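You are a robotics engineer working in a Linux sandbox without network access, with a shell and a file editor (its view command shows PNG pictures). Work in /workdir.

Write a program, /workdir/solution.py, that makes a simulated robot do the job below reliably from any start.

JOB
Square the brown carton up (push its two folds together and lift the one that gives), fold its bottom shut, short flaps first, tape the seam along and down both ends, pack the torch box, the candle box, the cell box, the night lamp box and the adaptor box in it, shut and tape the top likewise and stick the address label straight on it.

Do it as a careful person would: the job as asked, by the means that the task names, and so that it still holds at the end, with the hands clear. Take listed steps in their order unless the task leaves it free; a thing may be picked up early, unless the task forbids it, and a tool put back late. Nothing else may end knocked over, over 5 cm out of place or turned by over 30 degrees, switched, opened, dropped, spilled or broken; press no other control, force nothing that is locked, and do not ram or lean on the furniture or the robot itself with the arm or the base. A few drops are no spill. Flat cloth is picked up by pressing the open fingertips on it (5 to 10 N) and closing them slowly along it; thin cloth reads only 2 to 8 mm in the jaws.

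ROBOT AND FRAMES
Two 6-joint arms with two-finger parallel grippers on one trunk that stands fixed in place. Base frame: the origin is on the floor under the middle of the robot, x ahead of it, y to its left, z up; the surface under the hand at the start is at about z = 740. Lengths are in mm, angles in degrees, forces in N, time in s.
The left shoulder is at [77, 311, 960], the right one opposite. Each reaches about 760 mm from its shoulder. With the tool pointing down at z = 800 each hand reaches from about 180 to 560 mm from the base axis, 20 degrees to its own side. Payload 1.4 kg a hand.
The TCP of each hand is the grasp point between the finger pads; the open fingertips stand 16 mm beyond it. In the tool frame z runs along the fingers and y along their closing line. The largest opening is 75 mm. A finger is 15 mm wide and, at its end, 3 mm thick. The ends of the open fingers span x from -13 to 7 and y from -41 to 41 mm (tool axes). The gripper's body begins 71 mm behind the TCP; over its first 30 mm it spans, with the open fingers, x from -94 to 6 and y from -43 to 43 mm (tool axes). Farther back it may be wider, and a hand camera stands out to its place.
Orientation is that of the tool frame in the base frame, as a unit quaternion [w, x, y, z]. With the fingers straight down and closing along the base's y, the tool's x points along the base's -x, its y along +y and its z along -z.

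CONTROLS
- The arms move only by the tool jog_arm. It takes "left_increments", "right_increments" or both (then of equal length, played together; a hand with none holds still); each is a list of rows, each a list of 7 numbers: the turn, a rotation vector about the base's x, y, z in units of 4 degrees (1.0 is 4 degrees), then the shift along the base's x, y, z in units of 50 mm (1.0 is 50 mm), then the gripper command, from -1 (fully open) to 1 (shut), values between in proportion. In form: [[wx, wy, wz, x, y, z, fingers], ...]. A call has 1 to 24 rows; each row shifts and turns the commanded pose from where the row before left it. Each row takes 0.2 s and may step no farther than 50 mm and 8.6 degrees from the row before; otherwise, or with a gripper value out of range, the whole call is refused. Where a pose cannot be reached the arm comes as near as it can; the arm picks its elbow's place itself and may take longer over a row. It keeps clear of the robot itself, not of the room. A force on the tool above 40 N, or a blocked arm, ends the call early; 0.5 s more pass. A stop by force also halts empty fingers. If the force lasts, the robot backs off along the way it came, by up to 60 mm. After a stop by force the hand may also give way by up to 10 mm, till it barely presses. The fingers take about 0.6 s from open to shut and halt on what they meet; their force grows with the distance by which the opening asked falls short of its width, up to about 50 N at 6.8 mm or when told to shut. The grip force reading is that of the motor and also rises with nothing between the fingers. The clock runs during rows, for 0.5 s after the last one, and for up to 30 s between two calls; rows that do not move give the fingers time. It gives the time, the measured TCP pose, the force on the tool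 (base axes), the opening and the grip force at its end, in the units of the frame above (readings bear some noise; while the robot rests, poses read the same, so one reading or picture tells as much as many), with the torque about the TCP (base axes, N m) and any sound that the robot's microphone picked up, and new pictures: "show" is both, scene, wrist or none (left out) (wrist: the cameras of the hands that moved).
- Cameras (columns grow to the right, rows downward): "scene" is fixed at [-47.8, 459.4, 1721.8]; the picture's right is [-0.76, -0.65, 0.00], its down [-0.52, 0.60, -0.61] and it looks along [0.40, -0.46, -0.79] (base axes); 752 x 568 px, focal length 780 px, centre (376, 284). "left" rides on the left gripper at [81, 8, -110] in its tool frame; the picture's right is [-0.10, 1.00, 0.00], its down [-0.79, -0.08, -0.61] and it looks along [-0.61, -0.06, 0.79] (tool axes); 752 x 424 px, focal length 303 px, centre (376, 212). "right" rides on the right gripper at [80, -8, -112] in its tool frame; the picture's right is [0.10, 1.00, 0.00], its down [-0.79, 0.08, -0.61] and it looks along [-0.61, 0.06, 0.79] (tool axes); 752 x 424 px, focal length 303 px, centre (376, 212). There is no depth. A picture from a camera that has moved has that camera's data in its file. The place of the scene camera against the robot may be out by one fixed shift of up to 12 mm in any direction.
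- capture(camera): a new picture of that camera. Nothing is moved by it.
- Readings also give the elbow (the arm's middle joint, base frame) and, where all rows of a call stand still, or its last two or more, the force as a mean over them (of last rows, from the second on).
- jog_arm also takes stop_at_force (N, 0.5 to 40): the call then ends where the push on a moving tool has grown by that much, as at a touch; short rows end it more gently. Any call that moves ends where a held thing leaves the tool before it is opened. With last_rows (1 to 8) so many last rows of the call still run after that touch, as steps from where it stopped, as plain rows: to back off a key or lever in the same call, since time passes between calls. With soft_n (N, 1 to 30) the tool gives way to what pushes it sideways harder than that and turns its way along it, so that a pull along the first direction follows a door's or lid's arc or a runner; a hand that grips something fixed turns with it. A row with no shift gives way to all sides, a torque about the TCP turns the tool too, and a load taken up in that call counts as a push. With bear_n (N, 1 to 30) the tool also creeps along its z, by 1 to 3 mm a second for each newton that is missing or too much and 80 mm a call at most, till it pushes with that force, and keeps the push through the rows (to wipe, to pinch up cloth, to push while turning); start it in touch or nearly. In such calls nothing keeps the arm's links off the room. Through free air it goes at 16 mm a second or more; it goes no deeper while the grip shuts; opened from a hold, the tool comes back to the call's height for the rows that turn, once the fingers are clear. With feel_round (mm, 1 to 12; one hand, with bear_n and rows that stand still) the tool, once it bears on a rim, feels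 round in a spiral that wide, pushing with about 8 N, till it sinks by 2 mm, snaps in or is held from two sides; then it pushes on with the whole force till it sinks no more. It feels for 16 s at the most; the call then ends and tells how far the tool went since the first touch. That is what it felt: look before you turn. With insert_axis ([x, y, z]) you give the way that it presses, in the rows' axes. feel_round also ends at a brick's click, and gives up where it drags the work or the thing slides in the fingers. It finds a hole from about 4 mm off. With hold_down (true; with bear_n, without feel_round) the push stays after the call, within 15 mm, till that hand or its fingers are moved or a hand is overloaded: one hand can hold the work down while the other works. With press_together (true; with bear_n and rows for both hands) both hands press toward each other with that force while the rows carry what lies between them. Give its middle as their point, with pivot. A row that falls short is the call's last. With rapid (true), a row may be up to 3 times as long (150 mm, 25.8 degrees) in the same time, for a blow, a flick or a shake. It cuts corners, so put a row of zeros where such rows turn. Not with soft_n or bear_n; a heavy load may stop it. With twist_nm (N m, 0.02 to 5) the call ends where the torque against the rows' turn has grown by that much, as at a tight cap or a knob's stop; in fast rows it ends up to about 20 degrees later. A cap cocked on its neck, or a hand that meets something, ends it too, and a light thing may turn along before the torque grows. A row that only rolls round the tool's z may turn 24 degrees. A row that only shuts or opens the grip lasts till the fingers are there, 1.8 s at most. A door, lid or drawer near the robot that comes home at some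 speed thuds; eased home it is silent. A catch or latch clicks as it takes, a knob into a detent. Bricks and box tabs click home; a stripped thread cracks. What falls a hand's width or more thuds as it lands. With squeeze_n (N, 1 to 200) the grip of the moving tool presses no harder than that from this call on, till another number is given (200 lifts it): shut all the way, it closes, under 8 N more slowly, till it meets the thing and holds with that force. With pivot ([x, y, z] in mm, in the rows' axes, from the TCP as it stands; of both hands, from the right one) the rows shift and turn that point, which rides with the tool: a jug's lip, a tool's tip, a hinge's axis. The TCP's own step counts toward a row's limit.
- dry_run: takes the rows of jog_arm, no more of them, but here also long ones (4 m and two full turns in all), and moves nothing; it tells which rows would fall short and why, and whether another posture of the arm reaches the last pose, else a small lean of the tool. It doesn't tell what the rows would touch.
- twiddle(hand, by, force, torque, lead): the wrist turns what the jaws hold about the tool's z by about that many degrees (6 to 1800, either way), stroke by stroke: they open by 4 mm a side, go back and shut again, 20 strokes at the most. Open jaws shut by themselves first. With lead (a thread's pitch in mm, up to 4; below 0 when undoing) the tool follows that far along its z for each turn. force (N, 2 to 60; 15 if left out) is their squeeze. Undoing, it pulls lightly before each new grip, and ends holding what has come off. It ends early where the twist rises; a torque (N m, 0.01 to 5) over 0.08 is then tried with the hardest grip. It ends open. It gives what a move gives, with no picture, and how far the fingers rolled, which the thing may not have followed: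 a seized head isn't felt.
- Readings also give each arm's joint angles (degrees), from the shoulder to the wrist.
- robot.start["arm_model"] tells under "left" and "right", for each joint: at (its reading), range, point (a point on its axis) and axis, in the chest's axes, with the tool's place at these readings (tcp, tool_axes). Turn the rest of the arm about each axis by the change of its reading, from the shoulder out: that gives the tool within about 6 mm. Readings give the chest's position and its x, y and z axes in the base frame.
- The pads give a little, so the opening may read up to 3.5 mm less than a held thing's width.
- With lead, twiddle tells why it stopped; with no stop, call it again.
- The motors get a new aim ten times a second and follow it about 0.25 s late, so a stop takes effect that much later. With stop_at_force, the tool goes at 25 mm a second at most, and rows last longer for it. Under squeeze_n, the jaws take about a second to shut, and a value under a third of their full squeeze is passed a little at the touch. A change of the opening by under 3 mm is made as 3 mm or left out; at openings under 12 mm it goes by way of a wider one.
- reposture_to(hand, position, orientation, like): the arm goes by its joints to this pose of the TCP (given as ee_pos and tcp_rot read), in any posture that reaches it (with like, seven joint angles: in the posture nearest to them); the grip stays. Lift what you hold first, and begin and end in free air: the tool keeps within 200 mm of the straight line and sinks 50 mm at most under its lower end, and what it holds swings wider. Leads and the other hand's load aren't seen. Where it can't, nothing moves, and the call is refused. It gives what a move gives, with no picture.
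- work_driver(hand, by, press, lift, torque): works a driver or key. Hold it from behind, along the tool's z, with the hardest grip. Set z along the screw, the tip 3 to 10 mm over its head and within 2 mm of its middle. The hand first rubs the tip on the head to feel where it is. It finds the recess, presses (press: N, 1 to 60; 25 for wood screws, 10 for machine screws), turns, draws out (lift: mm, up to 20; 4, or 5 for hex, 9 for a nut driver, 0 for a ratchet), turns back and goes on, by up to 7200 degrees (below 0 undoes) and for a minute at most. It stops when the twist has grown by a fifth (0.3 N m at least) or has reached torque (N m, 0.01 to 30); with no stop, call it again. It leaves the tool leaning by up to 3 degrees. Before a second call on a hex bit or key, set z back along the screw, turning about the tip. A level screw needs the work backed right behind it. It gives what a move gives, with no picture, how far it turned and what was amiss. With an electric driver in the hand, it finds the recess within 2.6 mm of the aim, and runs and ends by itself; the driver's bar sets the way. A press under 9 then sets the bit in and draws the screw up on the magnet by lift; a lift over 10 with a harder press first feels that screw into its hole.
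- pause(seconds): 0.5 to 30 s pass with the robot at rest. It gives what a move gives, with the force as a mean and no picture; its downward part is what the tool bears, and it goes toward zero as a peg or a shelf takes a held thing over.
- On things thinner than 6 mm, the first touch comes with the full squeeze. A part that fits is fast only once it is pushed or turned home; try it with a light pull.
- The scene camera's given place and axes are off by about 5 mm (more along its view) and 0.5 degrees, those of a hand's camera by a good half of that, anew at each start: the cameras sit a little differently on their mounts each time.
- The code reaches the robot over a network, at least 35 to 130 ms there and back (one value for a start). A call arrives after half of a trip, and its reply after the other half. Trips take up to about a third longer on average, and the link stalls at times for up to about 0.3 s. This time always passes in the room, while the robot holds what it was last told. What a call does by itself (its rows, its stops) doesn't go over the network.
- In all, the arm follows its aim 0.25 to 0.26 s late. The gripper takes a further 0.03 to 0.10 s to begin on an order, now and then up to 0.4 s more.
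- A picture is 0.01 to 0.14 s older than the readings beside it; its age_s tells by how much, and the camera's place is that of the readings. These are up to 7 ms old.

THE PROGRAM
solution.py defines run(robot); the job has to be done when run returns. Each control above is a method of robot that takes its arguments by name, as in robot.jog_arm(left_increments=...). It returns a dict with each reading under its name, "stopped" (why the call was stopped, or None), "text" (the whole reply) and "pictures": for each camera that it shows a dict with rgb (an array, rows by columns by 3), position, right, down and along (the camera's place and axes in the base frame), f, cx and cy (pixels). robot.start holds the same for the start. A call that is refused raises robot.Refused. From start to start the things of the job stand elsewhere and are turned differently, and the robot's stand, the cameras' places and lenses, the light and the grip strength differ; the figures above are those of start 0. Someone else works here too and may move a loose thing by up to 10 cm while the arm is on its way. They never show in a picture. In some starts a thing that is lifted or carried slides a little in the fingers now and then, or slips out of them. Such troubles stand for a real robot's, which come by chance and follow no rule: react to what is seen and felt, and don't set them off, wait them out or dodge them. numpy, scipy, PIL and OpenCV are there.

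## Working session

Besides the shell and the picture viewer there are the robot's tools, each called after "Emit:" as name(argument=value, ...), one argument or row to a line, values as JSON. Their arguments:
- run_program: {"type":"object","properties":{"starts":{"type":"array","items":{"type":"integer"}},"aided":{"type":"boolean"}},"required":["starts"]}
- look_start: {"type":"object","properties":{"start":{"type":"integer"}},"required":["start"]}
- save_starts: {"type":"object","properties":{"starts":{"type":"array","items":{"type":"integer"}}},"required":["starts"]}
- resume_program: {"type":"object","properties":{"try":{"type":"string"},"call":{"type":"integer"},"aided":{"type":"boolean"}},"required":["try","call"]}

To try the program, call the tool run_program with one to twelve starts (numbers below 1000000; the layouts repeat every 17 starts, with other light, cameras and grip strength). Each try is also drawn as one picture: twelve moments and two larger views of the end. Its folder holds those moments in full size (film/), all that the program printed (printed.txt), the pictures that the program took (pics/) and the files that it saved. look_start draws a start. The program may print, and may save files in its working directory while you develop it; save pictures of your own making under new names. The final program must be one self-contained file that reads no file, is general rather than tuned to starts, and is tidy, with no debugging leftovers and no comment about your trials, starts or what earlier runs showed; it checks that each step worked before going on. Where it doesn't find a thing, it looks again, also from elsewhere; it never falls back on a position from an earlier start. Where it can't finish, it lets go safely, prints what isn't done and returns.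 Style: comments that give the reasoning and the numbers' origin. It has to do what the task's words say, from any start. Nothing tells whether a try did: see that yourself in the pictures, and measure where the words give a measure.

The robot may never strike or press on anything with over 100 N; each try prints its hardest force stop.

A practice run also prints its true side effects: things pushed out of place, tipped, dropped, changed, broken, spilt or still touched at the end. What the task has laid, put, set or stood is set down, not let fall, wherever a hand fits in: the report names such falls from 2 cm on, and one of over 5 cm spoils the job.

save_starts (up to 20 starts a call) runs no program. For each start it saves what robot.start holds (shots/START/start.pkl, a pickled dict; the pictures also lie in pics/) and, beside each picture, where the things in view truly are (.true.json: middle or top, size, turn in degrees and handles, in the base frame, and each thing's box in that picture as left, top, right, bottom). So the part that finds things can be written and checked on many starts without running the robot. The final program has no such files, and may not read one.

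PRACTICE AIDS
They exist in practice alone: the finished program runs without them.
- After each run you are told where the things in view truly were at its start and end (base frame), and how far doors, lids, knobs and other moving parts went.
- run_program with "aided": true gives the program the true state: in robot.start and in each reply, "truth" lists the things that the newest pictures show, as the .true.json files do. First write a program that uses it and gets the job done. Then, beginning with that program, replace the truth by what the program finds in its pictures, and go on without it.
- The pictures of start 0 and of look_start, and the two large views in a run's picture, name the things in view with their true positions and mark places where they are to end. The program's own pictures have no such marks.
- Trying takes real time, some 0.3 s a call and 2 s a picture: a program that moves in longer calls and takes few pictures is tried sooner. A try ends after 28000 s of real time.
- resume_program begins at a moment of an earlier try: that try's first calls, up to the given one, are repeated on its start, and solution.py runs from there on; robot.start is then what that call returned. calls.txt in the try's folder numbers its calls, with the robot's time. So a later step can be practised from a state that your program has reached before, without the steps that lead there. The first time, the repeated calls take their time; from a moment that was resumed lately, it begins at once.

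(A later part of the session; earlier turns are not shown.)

View /tmp/m0.png

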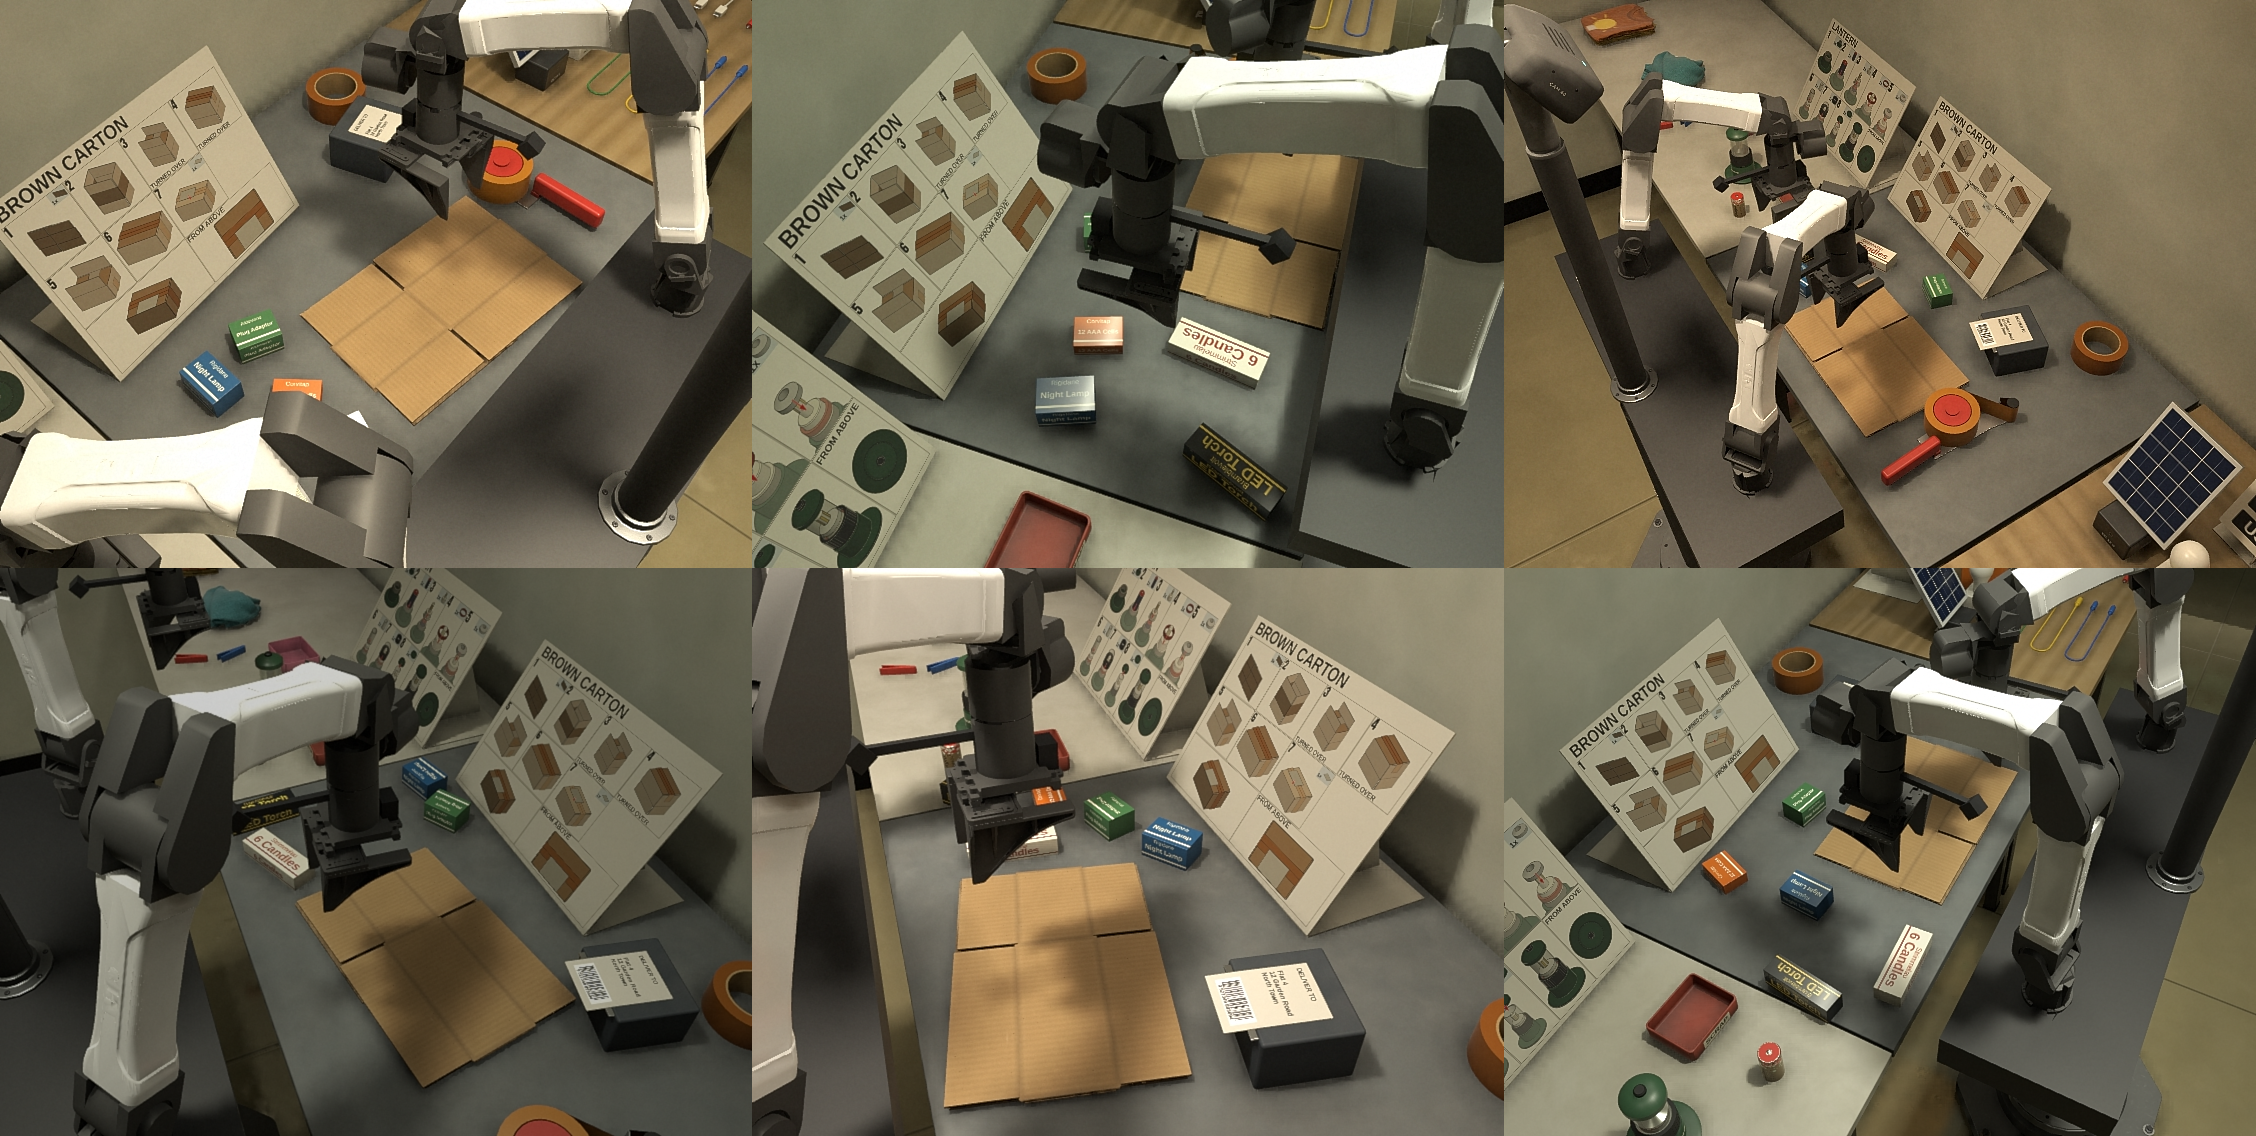

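View /tmp/m1.png

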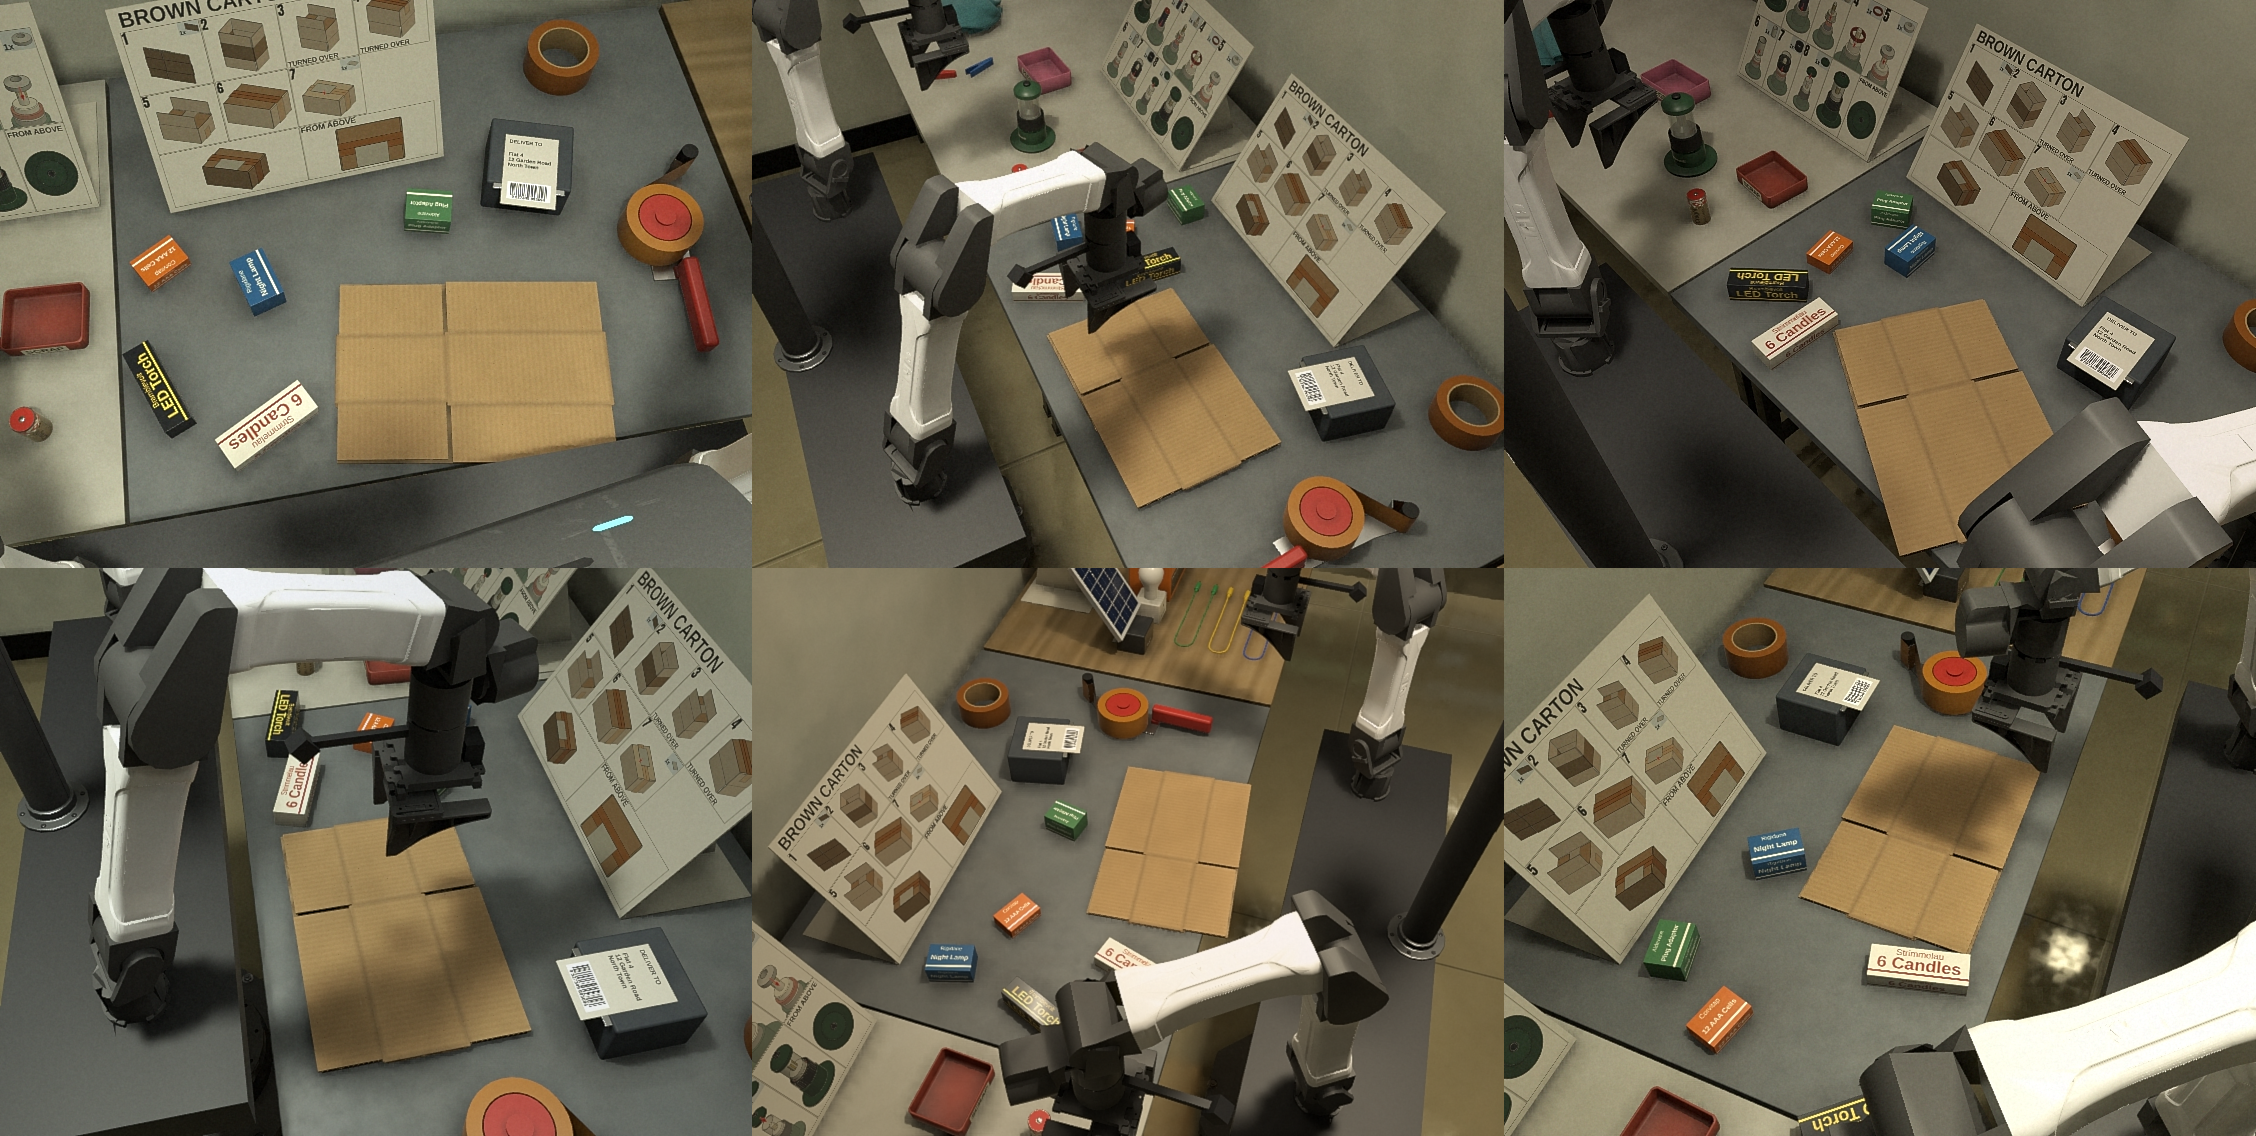

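View /tmp/m2.png

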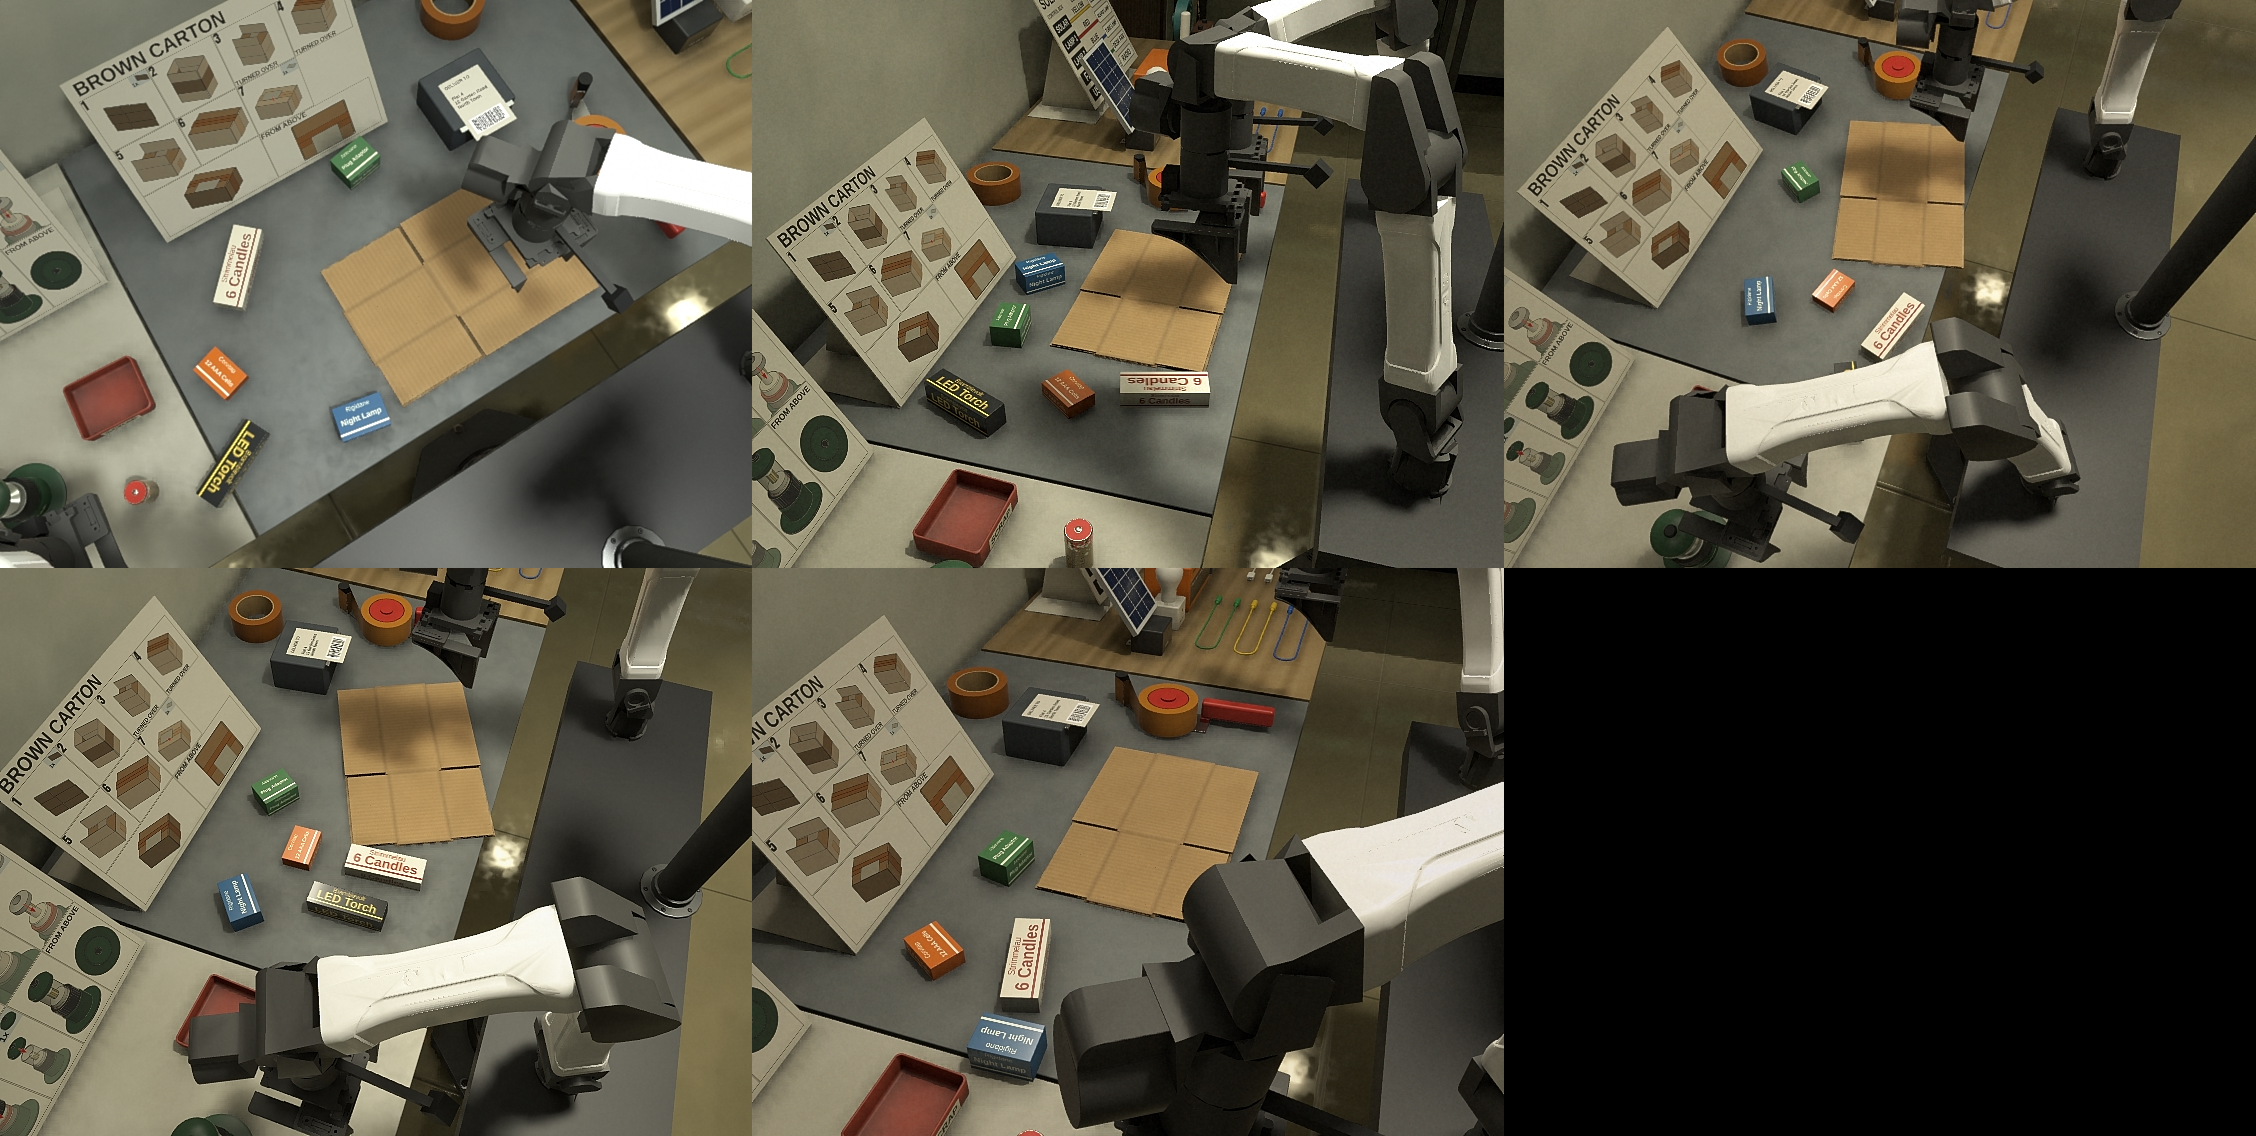

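```bash
mkdir -p /workdir/dev; cd /workdir; python3 -c "
import json,pickle
for s in range(17):
    seen={}
    for c in ['scene','left','right']:
        d=json.load(open(f'shots/{s}/pics/000_{c}.true.json'))
        for t in d['things']:
            if 'tape' in t['name'] or 'label' in t['name'] and 'address' not in t['name'] or 'print' in t['name']: seen[t['name']]=t
    print(s,seen)
names=set()
for s in range(17):
    for c in ['scene','left','right']:
        d=json.load(open(f'shots/{s}/pics/000_{c}.true.json'))
        names|={t['name'] for t in d['things']}
print(names)
"
python3 -c "
from PIL import Image
im=Image.open('/workdir/shots/6/pics/000_scene.png')
W=Image.new('RGB',(1700,900))
W.paste(im.crop((100,0,450,220)).resize((1050,660),Image.LANCZOS),(0,0))
W.paste(im.crop((590,130,752,355)).resize((648,900),Image.LANCZOS),(1050,0))
W.save('/tmp/a.png')
"; python3 -c "import cv2,scipy,numpy;print(cv2.__version__,scipy.__version__,numpy.__version__)"; pip list 2>/dev/null
```

```text
0 {}
1 {}
2 {}
3 {}
4 {}
5 {}
6 {}
7 {}
8 {'red tape gun': {'name': 'red tape gun', 'centre': [420.0, -335.0, 769.0], 'size': [307.0, 125.0, 58.0], 'yaw': -11.0, 'tilt': 0, 'foot_top_z': [740.0, 798.0], 'handles': [[325.0, -335.0, 769.0]], 'box': [334, 74, 474, 303]}}
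9 {}
10 {}
11 {}
12 {}
13 {}
14 {}
15 {}
16 {'red tape gun': {'name': 'red tape gun', 'centre': [539.0, -501.0, 769.0], 'size': [307.0, 125.0, 58.0], 'yaw': 2.0, 'tilt': 0, 'foot_top_z': [740.0, 798.0], 'handles': [[446.0, -522.0, 769.0]], 'box': [336, 150, 425, 325]}}
{'brown carton right wall', 'scrap tray', 'lantern base', 'adaptor box', 'lantern hood', 'brown carton front bottom flap', 'brown carton back top flap', 'candle box', 'brown carton back wall', 'leaking battery', 'cell box', 'brown carton inside', 'red tape gun', 'brown carton right top flap', 'brown carton right bottom flap', 'brown carton front top flap', 'brown carton back bottom flap', 'torch box', 'brown carton left top flap', 'lantern globe', 'address label', 'lamp unit', 'brown carton', 'brown carton left bottom flap', 'night lamp box', 'screw collar', 'brown carton left wall', 'reflector'}
4.12.0 1.16.1 2.3.5
```

View /tmp/a.png

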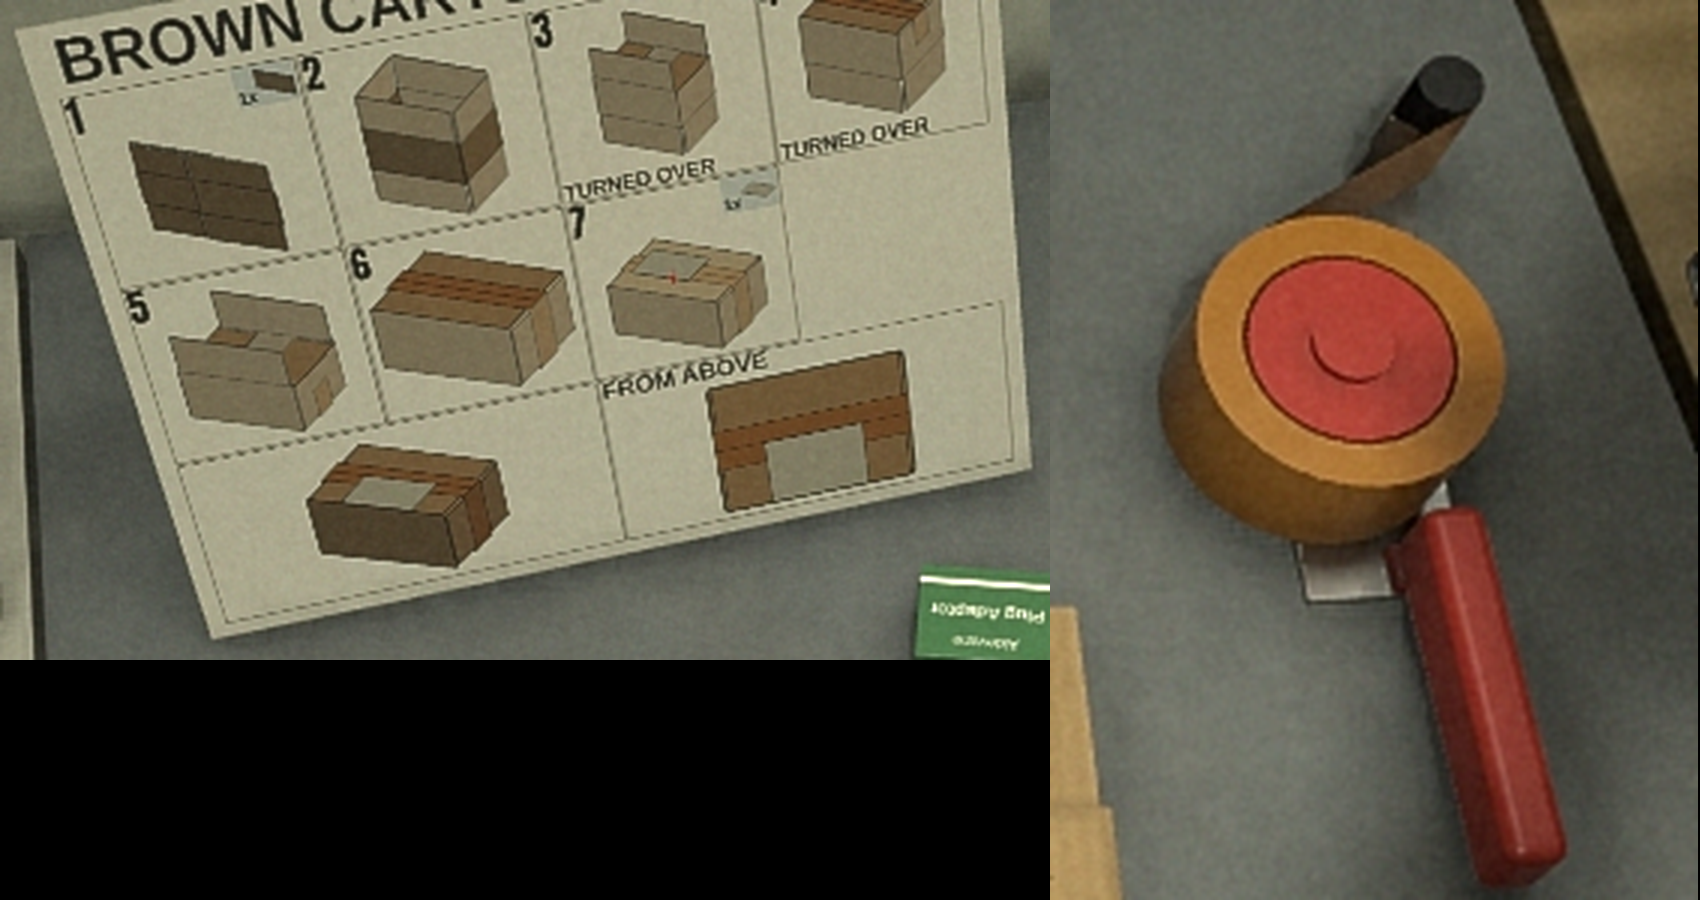

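```bash
cd /workdir/dev; cat > kin.py <<'EOF'
import numpy as np
from scipy.spatial.transform import Rotation

SIDES = ("left", "right")
def unit(v):
    v = np.asarray(v, float); return v / np.linalg.norm(v)
def rot(axis, deg):
    return Rotation.from_rotvec(unit(axis) * np.radians(deg)).as_matrix()
def rx(d):
    c, s = np.cos(np.radians(d)), np.sin(np.radians(d)); return np.array([[1, 0, 0], [0, c, -s], [0, s, c]])
def ry(d):
    c, s = np.cos(np.radians(d)), np.sin(np.radians(d)); return np.array([[c, 0, s], [0, 1, 0], [-s, 0, c]])
def rz(d):
    c, s = np.cos(np.radians(d)), np.sin(np.radians(d)); return np.array([[c, -s, 0], [s, c, 0], [0, 0, 1]])
def rotvec(R):
    return np.degrees(Rotation.from_matrix(R).as_rotvec())
def from_rotvec(v):
    return Rotation.from_rotvec(np.radians(v)).as_matrix()
def from_quat(q):
    return Rotation.from_quat([q[1], q[2], q[3], q[0]]).as_matrix()
def to_quat(R):
    q = Rotation.from_matrix(R).as_quat(); return [float(q[3]), float(q[0]), float(q[1]), float(q[2])]
DOWN = np.diag([-1.0, 1.0, -1.0])
def fk_model(m, q, chest=np.array([0,0,960.])):
    R = np.eye(3); t = np.zeros(3)
    for i in range(7):
        if i == 2: continue
        Ri = rot(m['axis'][i], q[i] - m['at'][i]); p = np.array(m['point'][i])
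        t = t + R @ (p - Ri @ p); R = R @ Ri
    return chest + t + R @ np.array(m['tcp']), R @ np.array(m['tool_axes']).T
EOF
python3 -c "
from kin import *
import pickle
np.set_printoptions(precision=2,suppress=True,linewidth=150)
for s in (0,3,6,10):
  d=pickle.load(open(f'../shots/{s}/start.pkl','rb'))
  for side in SIDES:
    m=d['arm_model'][side]
    q=[0,0,0,90,0,90,0]
    R=np.eye(3);t=np.zeros(3)
    out=[]
    for i in range(7):
        if i==2: continue
        p=np.array(m['point'][i]);a=np.array(m['axis'][i])
        out.append((t+R@p,R@a))
        Ri=rot(a,q[i]-m['at'][i]); t=t+R@(p-Ri@p);R=R@Ri
    if s==0:
        for o in out: print(side,*o)
    p,R=fk_model(m,q);print(s,side,p,R.T.ravel())
"

```

```text
left [ 60.  300.  -40.9] [ 0.  0. -1.]
left [ 80.03 300.01  -0.  ] [-0.  1.  0.]
left [ 80.   299.98 264.  ] [-0.  1.  0.]
left [324.98 299.98 323.99] [-0.  1.  0.]
left [398.98 300.02 363.46] [0. 0. 1.]
left [434.29 299.96 324.  ] [-1. -0.  0.]
0 left [ 565.25  299.98 1239.98] [-0. -0. -1. -0.  1. -0.  1.  0. -0.]
right [  60.  -300.   -40.9] [0. 0. 1.]
right [  80.05 -299.96   -0.  ] [-0.  1.  0.]
right [  79.98 -299.95  264.01] [-0.  1.  0.]
right [ 324.94 -299.99  323.95] [-0.  1. -0.]
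right [ 398.93 -299.93  363.49] [ 0.  0. -1.]
right [ 434.24 -300.    324.04] [ 1. -0.  0.]
0 right [ 565.24 -300.02 1240.04] [ 0.  0. -1.  0.  1.  0.  1. -0.  0.]
3 left [ 565.27  299.98 1239.93] [-0.  0. -1.  0.  1.  0.  1. -0.  0.]
3 right [ 565.29 -300.03 1240.01] [-0. -0. -1. -0.  1. -0.  1.  0. -0.]
6 left [ 565.34  300.08 1239.96] [ 0. -0. -1. -0.  1.  0.  1.  0.  0.]
6 right [ 565.3  -300.03 1240.15] [ 0. -0. -1.  0.  1.  0.  1. -0.  0.]
10 left [ 565.34  300.04 1240.01] [-0.  0. -1. -0.  1.  0.  1.  0. -0.]
10 right [ 565.2  -299.97 1240.06] [ 0. -0. -1.  0.  1. -0.  1. -0. -0.]
```

```bash
cd /workdir/dev; cat >> kin.py <<'EOF'

SIGN = {"left": -1.0, "right": 1.0}
LIMITS = np.array([[-148, 173], [-88, 118], [2, 175], [-88, 88], [2, 178], [-118, 118]], float)
TOOL0 = np.array([[0, 0, 1.0], [0, 1, 0], [-1, 0, 0]])
def arm_base(side):
    return np.array([60.0, -300.0 * SIGN[side], 960.0])
def fk(side, q, links=False):
    s = SIGN[side]
    R = rz(s * q[0]); shoulder = arm_base(side) + R @ [20.0, 0, 0]
    R = R @ ry(q[1]); elbow = shoulder + R @ [0, 0, 264.0]
    R = R @ ry(q[2] - 90); wrist = elbow + R @ [245.0, 0, 60.0]
    R = R @ ry(q[3]); centre = wrist + R @ [74.0, 0, 0]
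    R = R @ rz(-s * (q[4] - 90)) @ rx(s * q[5]) @ TOOL0
    p = centre + R @ [44.0, 0, 166.3]
    return (p, R, [shoulder, elbow, wrist, centre]) if links else (p, R)
def ik(side, p, R):
    """joint angles and the margin (deg) to the nearest joint limit (<0: out of reach)"""
    s = SIGN[side]
    c = np.asarray(p, float) - R @ [44.0, 0, 166.3] - arm_base(side)
    az = np.degrees(np.arctan2(c[1], c[0]))
    M = rz(-az) @ R @ TOOL0.T
    yaw = np.degrees(np.arcsin(np.clip(M[1, 0], -1, 1)))
    pitch = np.degrees(np.arctan2(-M[2, 0], M[0, 0]))
    if pitch < -120: pitch += 360
    roll = np.degrees(np.arctan2(-M[1, 2], M[1, 1]))
    r = np.hypot(c[0], c[1]) - 20 - 74 * np.cos(np.radians(pitch))
    h = c[2] + 74 * np.sin(np.radians(pitch))
    a, b, d = 264.0, np.hypot(245, 60), np.hypot(r, h)
    over = max(0.0, d - (a + b))
    bend = np.degrees(np.arccos(np.clip((d * d - a * a - b * b) / (2 * a * b), -1, 1)))
    q1 = np.degrees(np.arctan2(r, h) - np.arctan2(b * np.sin(np.radians(bend)), a + b * np.cos(np.radians(bend))))
    q2 = bend + np.degrees(np.arctan2(60, 245))
    q = np.array([s * az, q1, q2, pitch + 90 - q1 - q2, 90 - s * yaw, s * roll])
    margin = min((q - LIMITS[:, 0]).min(), (LIMITS[:, 1] - q).min(), bend - 12 - over)
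    return q, margin
def tool(z, x=None, y=None):
    z = unit(z)
    if x is not None:
        x = unit(np.asarray(x, float) - z * np.dot(x, z)); y = np.cross(z, x)
    else:
        y = unit(np.asarray(y, float) - z * np.dot(y, z)); x = np.cross(y, z)
    return np.column_stack([x, y, z])
EOF
cat > xlib.py <<'EOF'
import pickle, time
np.set_printoptions(precision=1, suppress=True, linewidth=170)
class X:
    def __init__(s, robot):
        s.r = robot; s.last = robot.start; s.log=[]
        s.cmd = {h: s.pose(h) for h in SIDES}
        s.grip = {h: 1 - 2 * s.last[h + '_width'] / 75. if s.last[h+'_finger_force']<3 else 1. for h in SIDES}
    def pose(s, h): return np.array(s.last[h + '_ee_pos'], float), from_quat(s.last[h + '_tcp_rot'])
    def rep(s, tag='', hands=SIDES):
        for h in hands:
            p, R = s.pose(h)
            print(f"{s.last['time']:.1f} {tag} {h[0]} p", p, 'err', p - s.cmd[h][0], rotvec(R @ s.cmd[h][1].T), 'F', s.last[h + '_contact_force'], 'w', s.last[h + '_width'], s.last[h + '_finger_force'], s.last['stopped'] or '')
    def go(s, left=None, right=None, gl=None, gr=None, v=150, w=35, hold=0, tag='', **kw):
        paths = {'left': left, 'right': right}
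        for h, g in (('left', gl), ('right', gr)):
            if g is not None: s.grip[h] = float(np.clip(1 - 2 * g / 75., -1, 1))
            if paths[h] is None and g is not None: paths[h] = s.cmd[h]
        paths = {h: (p if isinstance(p, list) else [p]) for h, p in paths.items() if p is not None}
        rows = {h: [] for h in paths}
        for k in range(max(len(p) for p in paths.values())):
            d = {}
            for h in paths:
                p, R = paths[h][min(k, len(paths[h]) - 1)]
                p = np.asarray(p, float)
                m = ik(h, p, R)
                if m[1] < 0: print('!! IK', h, p, m)
                d[h] = (p - s.cmd[h][0], rotvec(R @ s.cmd[h][1].T)); s.cmd[h] = (p, R)
            n = max(1, int(np.ceil(max(max(np.linalg.norm(a) / (v * .2), np.linalg.norm(b) / (w * .2)) for a, b in d.values())-1e-6)))
            for h in paths: rows[h] += [[*map(float, d[h][1] / n / 4), *map(float, d[h][0] / n / 50), s.grip[h]]] * n
        for h in paths: rows[h] += [[0, 0, 0, 0, 0, 0, s.grip[h]]] * hold
        n = len(next(iter(rows.values()))); show = kw.pop('show', None)
        for i in range(0, n, 24):
            a = {h + '_increments': r[i:i + 24] for h, r in rows.items()}
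            if show and i + 24 >= n: a['show'] = show
            s.last = s.r.jog_arm(**a, **kw)
            s.log.append(dict(tag=tag, cmd=dict(s.cmd), **{k: v for k, v in s.last.items() if k != 'pictures'}))
            if s.last['stopped']: break
        s.rep(tag, list(paths))
        if s.last['stopped']:
            for h in paths: s.cmd[h] = s.pose(h)
        return s.last
    def truth(s, rep=None, pat=''):
        rep = rep or s.last
        T = {t['name']: t for t in rep.get('truth', [])}
        if pat is not None:
            for n, t in T.items():
                if pat in n: print('   T', {k: v for k, v in t.items() if k not in ('box', 'moves', 'shut_open')})
        return T
    def save(s): pickle.dump(s.log, open('log.pkl', 'wb'))
CAM = {'left': (np.array([81., 8, -110]), np.array([[-.1, 1, 0], [-.79, -.08, -.61], [-.61, -.06, .79]]).T),
       'right': (np.array([80., -8, -112]), np.array([[.1, 1, 0], [-.79, .08, -.61], [-.61, .06, .79]]).T)}
EOF
cat > mk.sh <<'EOF'
#!/bin/bash
cd /workdir/dev; cat kin.py xlib.py "$@" > ../solution.py
EOF
chmod +x mk.sh
cat > e1.py <<'EOF'
def run(robot):
    x = X(robot)
    import os
    print(os.getcwd(), robot.start.keys())
    x.truth(pat='tape')
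    x.go(right=([400,-440,900],DOWN), show='wrist',tag='a')
    print(x.last['text']); print(x.last.keys())
    x.truth(pat='tape')
    for i in range(3): x.go(right=x.cmd['right'],tag='still')
    x.go(right=([520,-450,860],DOWN), show='wrist',tag='b')
    x.go(right=([540,-460,850],rz(-90)@DOWN), show='wrist',tag='c')
    x.go(right=([540,-440,860],rz(0)@ry(-15)@DOWN), tag='d')
    x.go(right=([540,-420,850],rz(80)@DOWN), show='wrist',tag='d')
    x.go(right=([540,-450,850],rz(80)@ry(-35)@DOWN), show='both',tag='d')
    x.go(right=([580,-450,880],ry(-30)@DOWN), show='wrist',tag='e')
    x.go(right=([480,-270,880],ry(-30)@DOWN), show='wrist',tag='f')
    x.go(right=([470,-260,840],ry(-50)@DOWN), show='both',tag='g')
    x.go(left=([520,0,1000],rz(-30)@ry(-60)@DOWN), show='wrist',tag='h')
    x.save()
EOF
./mk.sh e1.py; python3 -c "
from kin import *
import pickle
d=pickle.load(open('../shots/6/start.pkl','rb'))
for h in SIDES:
    q=np.delete(d[h+'_joint angles'],2);print(fk(h,q)[0],d[h+'_ee_pos'],ik(h,d[h+'_ee_pos'],from_quat(d[h+'_tcp_rot'])),q)
    q=np.array([20,30,100,-20,50,60.]);print(ik(h,*fk(h,q)), fk(h,q)[0],fk_model(d['arm_model'][h],np.insert(q,2,0))[0])
"
```

```text
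[266.17266219 459.8684243  955.15436473] [265.8, 459.7, 954.9] (array([-32.3053989 ,   5.55554809, 104.51968947,  69.87350405,
        90.50989573, -32.30562698]), np.float64(18.126495947612582)) [-32.3   5.5 104.5  69.8  90.5 -32.3]
(array([ 20.,  30., 100., -20.,  50.,  60.]), np.float64(47.99999999999999)) [518.02860481 -11.52825488 995.93391269] [518.00711855 -11.525148   995.89497599]
[ 257.93721025 -464.60038972 1017.9138971 ] [258.1, -464.6, 1017.8] (array([-33.78870908,   4.77036317,  91.05547743,  83.92011346,
        90.79460202, -33.56128791]), np.float64(4.079886542542127)) [-33.8   4.7  91.1  83.9  90.8 -33.6]
(array([ 20.,  30., 100., -20.,  50.,  60.]), np.float64(47.99999999999999)) [518.02860481  11.52825488 995.93391269] [518.12054122  11.50984818 995.99614245]
```

Emit:
run_program(
  starts=[6],
  aided=true,
)

```text
start 6: the program ran to its end; ended at 23 s after 13 calls; force stops 0; side effects: none; picture: runs/002_start6/film.png
truly, at the start (base frame, mm): brown carton middle [321.0, -77.0, 742.0], turned -100.0 degrees; torch box middle [348.0, 267.0, 759.0], turned 23.0 degrees; brown carton inside top [277.0, -70.0, 818.0], turned -100.0 degrees; candle box middle [276.0, 131.0, 755.0], turned 118.0 degrees; cell box middle [535.0, 255.0, 752.0], turned 121.0 degrees; night lamp box middle [479.0, 121.0, 760.0], turned 17.0 degrees; adaptor box middle [550.0, -137.0, 760.0], turned 76.0 degrees; address label middle [560.0, -283.0, 815.0], turned -107.0 degrees; leaking battery middle [325.0, 430.0, 771.0], turned -90.0 degrees; lantern hood middle [405.0, 580.0, 874.0], turned -90.0 degrees; lantern globe middle [405.0, 580.0, 834.0], turned -90.0 degrees; reflector middle [405.0, 580.0, 820.0], turned -90.0 degrees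; lamp unit middle [405.0, 580.0, 821.0], turned -90.0 degrees; screw collar middle [405.0, 580.0, 797.0], turned -90.0 degrees; lantern base middle [405.0, 580.0, 766.0], turned -90.0 degrees; scrap tray middle [475.0, 415.0, 755.0], turned -93.0 degrees
truly, at the end (base frame, mm): torch box middle [348.0, 267.0, 759.0], turned 23.0 degrees; brown carton inside top [277.0, -70.0, 818.0], turned -100.0 degrees; candle box middle [276.0, 131.0, 755.0], turned 118.0 degrees; cell box middle [535.0, 255.0, 752.0], turned 121.0 degrees; night lamp box middle [479.0, 121.0, 760.0], turned 17.0 degrees; adaptor box middle [550.0, -137.0, 760.0], turned 76.0 degrees; address label middle [560.0, -283.0, 815.0], turned -107.0 degrees; brown carton back top flap middle [383.0, -240.0, 751.0], turned to 0.0 degrees (shut 90.0, open 0.0); brown carton back wall middle [296.0, -225.0, 751.0], turned to 178.0 degrees (shut 90.0, open 0.0); brown carton front top flap middle [408.0, -92.0, 742.0], turned to 0.0 degrees (shut 90.0, open 0.0); label feeder middle [585.0, -291.0, 777.0], turned -107.0 degrees; brown carton left top flap middle [410.0, -57.0, 748.0], turned to 0.0 degrees (shut 90.0, open 0.0); brown carton left wall middle [327.0, -43.0, 748.0], turned to 2.0 degrees (shut 90.0, open 0.0); brown carton back bottom flap middle [208.0, -210.0, 751.0], turned to 0.0 degrees (shut 90.0, open 0.0); red tape gun middle [429.0, -466.0, 769.0], turned -6.0 degrees; carton leaflet middle [729.0, 34.0, 873.0], turned -86.0 degrees
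truly, parts that move: brown carton right top flap turns from 90 (shut) to 0 (open) degrees: -0 at the start, -0 to -0 on the way, -0 at the end; brown carton back top flap turns from 90 (shut) to 0 (open) degrees: 0 at the start, 0 to 0 on the way, 0 at the end; brown carton back wall turns from 90 (shut) to 0 (open) degrees: 178 at the start, 178 to 178 on the way, 178 at the end; brown carton front top flap turns from 90 (shut) to 0 (open) degrees: 0 at the start, 0 to 0 on the way, 0 at the end; brown carton left top flap turns from 90 (shut) to 0 (open) degrees: 0 at the start, 0 to 0 on the way, 0 at the end; brown carton left wall turns from 90 (shut) to 0 (open) degrees: 2 at the start, 2 to 2 on the way, 2 at the end; brown carton back bottom flap turns from 90 (shut) to 0 (open) degrees: 0 at the start, 0 to 0 on the way, 0 at the end
: [-20.2, 31.3, 0.0, 82.5, 66.2, 90.2, -20.5]
right_elbow: [207.1, -354.1, 1185.8]
right joints allow a turn about the tool's z of: [140.0, -100.0]
chest position: [-0.0, 0.0, 960.0]
chest axes: [[1.0, 0.0, 0.0], [0.0, 1.0, 0.0], [0.0, 0.0, 1.0]]
dict_keys(['stopped', 'text', 'time', 'left_ee_pos', 'left_tcp_rot', 'left_contact_force', 'left_moment', 'left_width', 'left_finger_force', 'left_joint angles', 'left_elbow', 'right_ee_pos', 'right_tcp_rot', 'right_contact_force', 'right_moment', 'right_width', 'right_finger_force', 'right_joint angles', 'right_elbow', "right joints allow a turn about the tool's z of", 'chest position', 'chest axes', 'truth', 'pictures'])
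   T {'name': 'red tape gun', 'centre': [429.0, -466.0, 769.0], 'size': [307.0, 125.0, 58.0], 'yaw': -6.0, 'tilt': 0, 'foot_top_z': [740.0, 798.0], 'handles': [[335.0, -473.0, 769.0]]}
2.9 still r p [ 396.9 -440.9  901.4] err [-3.1 -0.9  1.4] [-0.1  0.   0.3] F [-3.7, 0.5, 0.6] w 74.9 0.1 
3.7 still r p [ 396.9 -440.9  901.5] err [-3.1 -0.9  1.5] [-0.2  0.   0.3] F [-3.1, 1.1, 0.3] w 74.9 0.1 
4.5 still r p [ 397.  -440.9  901.6] err [-3.  -0.9  1.6] [-0.2  0.   0.3] F [-2.6, 0.0, -1.1] w 74.9 0.0 
!! IK right [ 520. -450.  860.] (array([-16.6,  74.5,  13.8,  91.7,  90. , -16.6]), np.float64(-20.704007640674263))
6.2 b r p [ 506.4 -447.8  863.1] err [-13.6   2.2   3.1] [0.1 0.7 0.2] F [0.3, -0.7, 0.4] w 74.9 0.1 
!! IK right [ 540. -460.  850.] (array([-23. ,  75.4,  13.8,  90.8,  90. ,  67. ]), np.float64(-13.960795925431398))
7.2 c r p [ 514.5 -445.8  867.5] err [-25.5  14.2  17.5] [-1.6 -0.9 80.2] F [1.9, 0.0, 0.5] w 74.9 0.1 
10.4 d r p [ 508.9 -430.8  865.6] err [-31.1   9.2   5.6] [-20.   -0.1  76.6] F [2.9, -0.8, 0.0] w 74.9 0.1 
12.1 d r p [ 509.2 -421.6  864.8] err [-30.8  -1.6  14.8] [  0.7 -10.4  25.6] F [-0.3, 0.4, -1.2] w 74.9 0.1 
!! IK right [ 540. -450.  850.] (array([ -23.9,   76.2,   13.8,   99.6,   56.2, -106.8]), np.float64(-17.00045717776777))
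12.9 d r p [ 510.3 -420.6  867.1] err [-29.7  29.4  17.1] [-33.2 -12.4  21.2] F [0.2, 0.1, -0.1] w 74.9 0.1 
15.8 e r p [ 540.8 -421.6  893.3] err [-39.2  28.4  13.3] [-18.2  28.6  34.2] F [-1.8, -0.3, 1.4] w 74.9 0.1 
17.9 f r p [ 439.5 -244.2  885. ] err [-40.5  25.8   5. ] [-18.5  29.3  34.3] F [2.3, 0.3, -1.0] w 74.9 0.1 
19.1 g r p [ 434.9 -232.   852.2] err [-35.1  28.   12.2] [-29.3  28.5  25.4] F [4.1, 0.9, -0.1] w 74.9 0.1 
23.4 h l p [ 518.1    3.3 1000.4] err [-1.9  3.3  0.4] [-0.1  0.3 -0.1] F [-3.8, 3.6, -1.2] w 74.9 0.0
```

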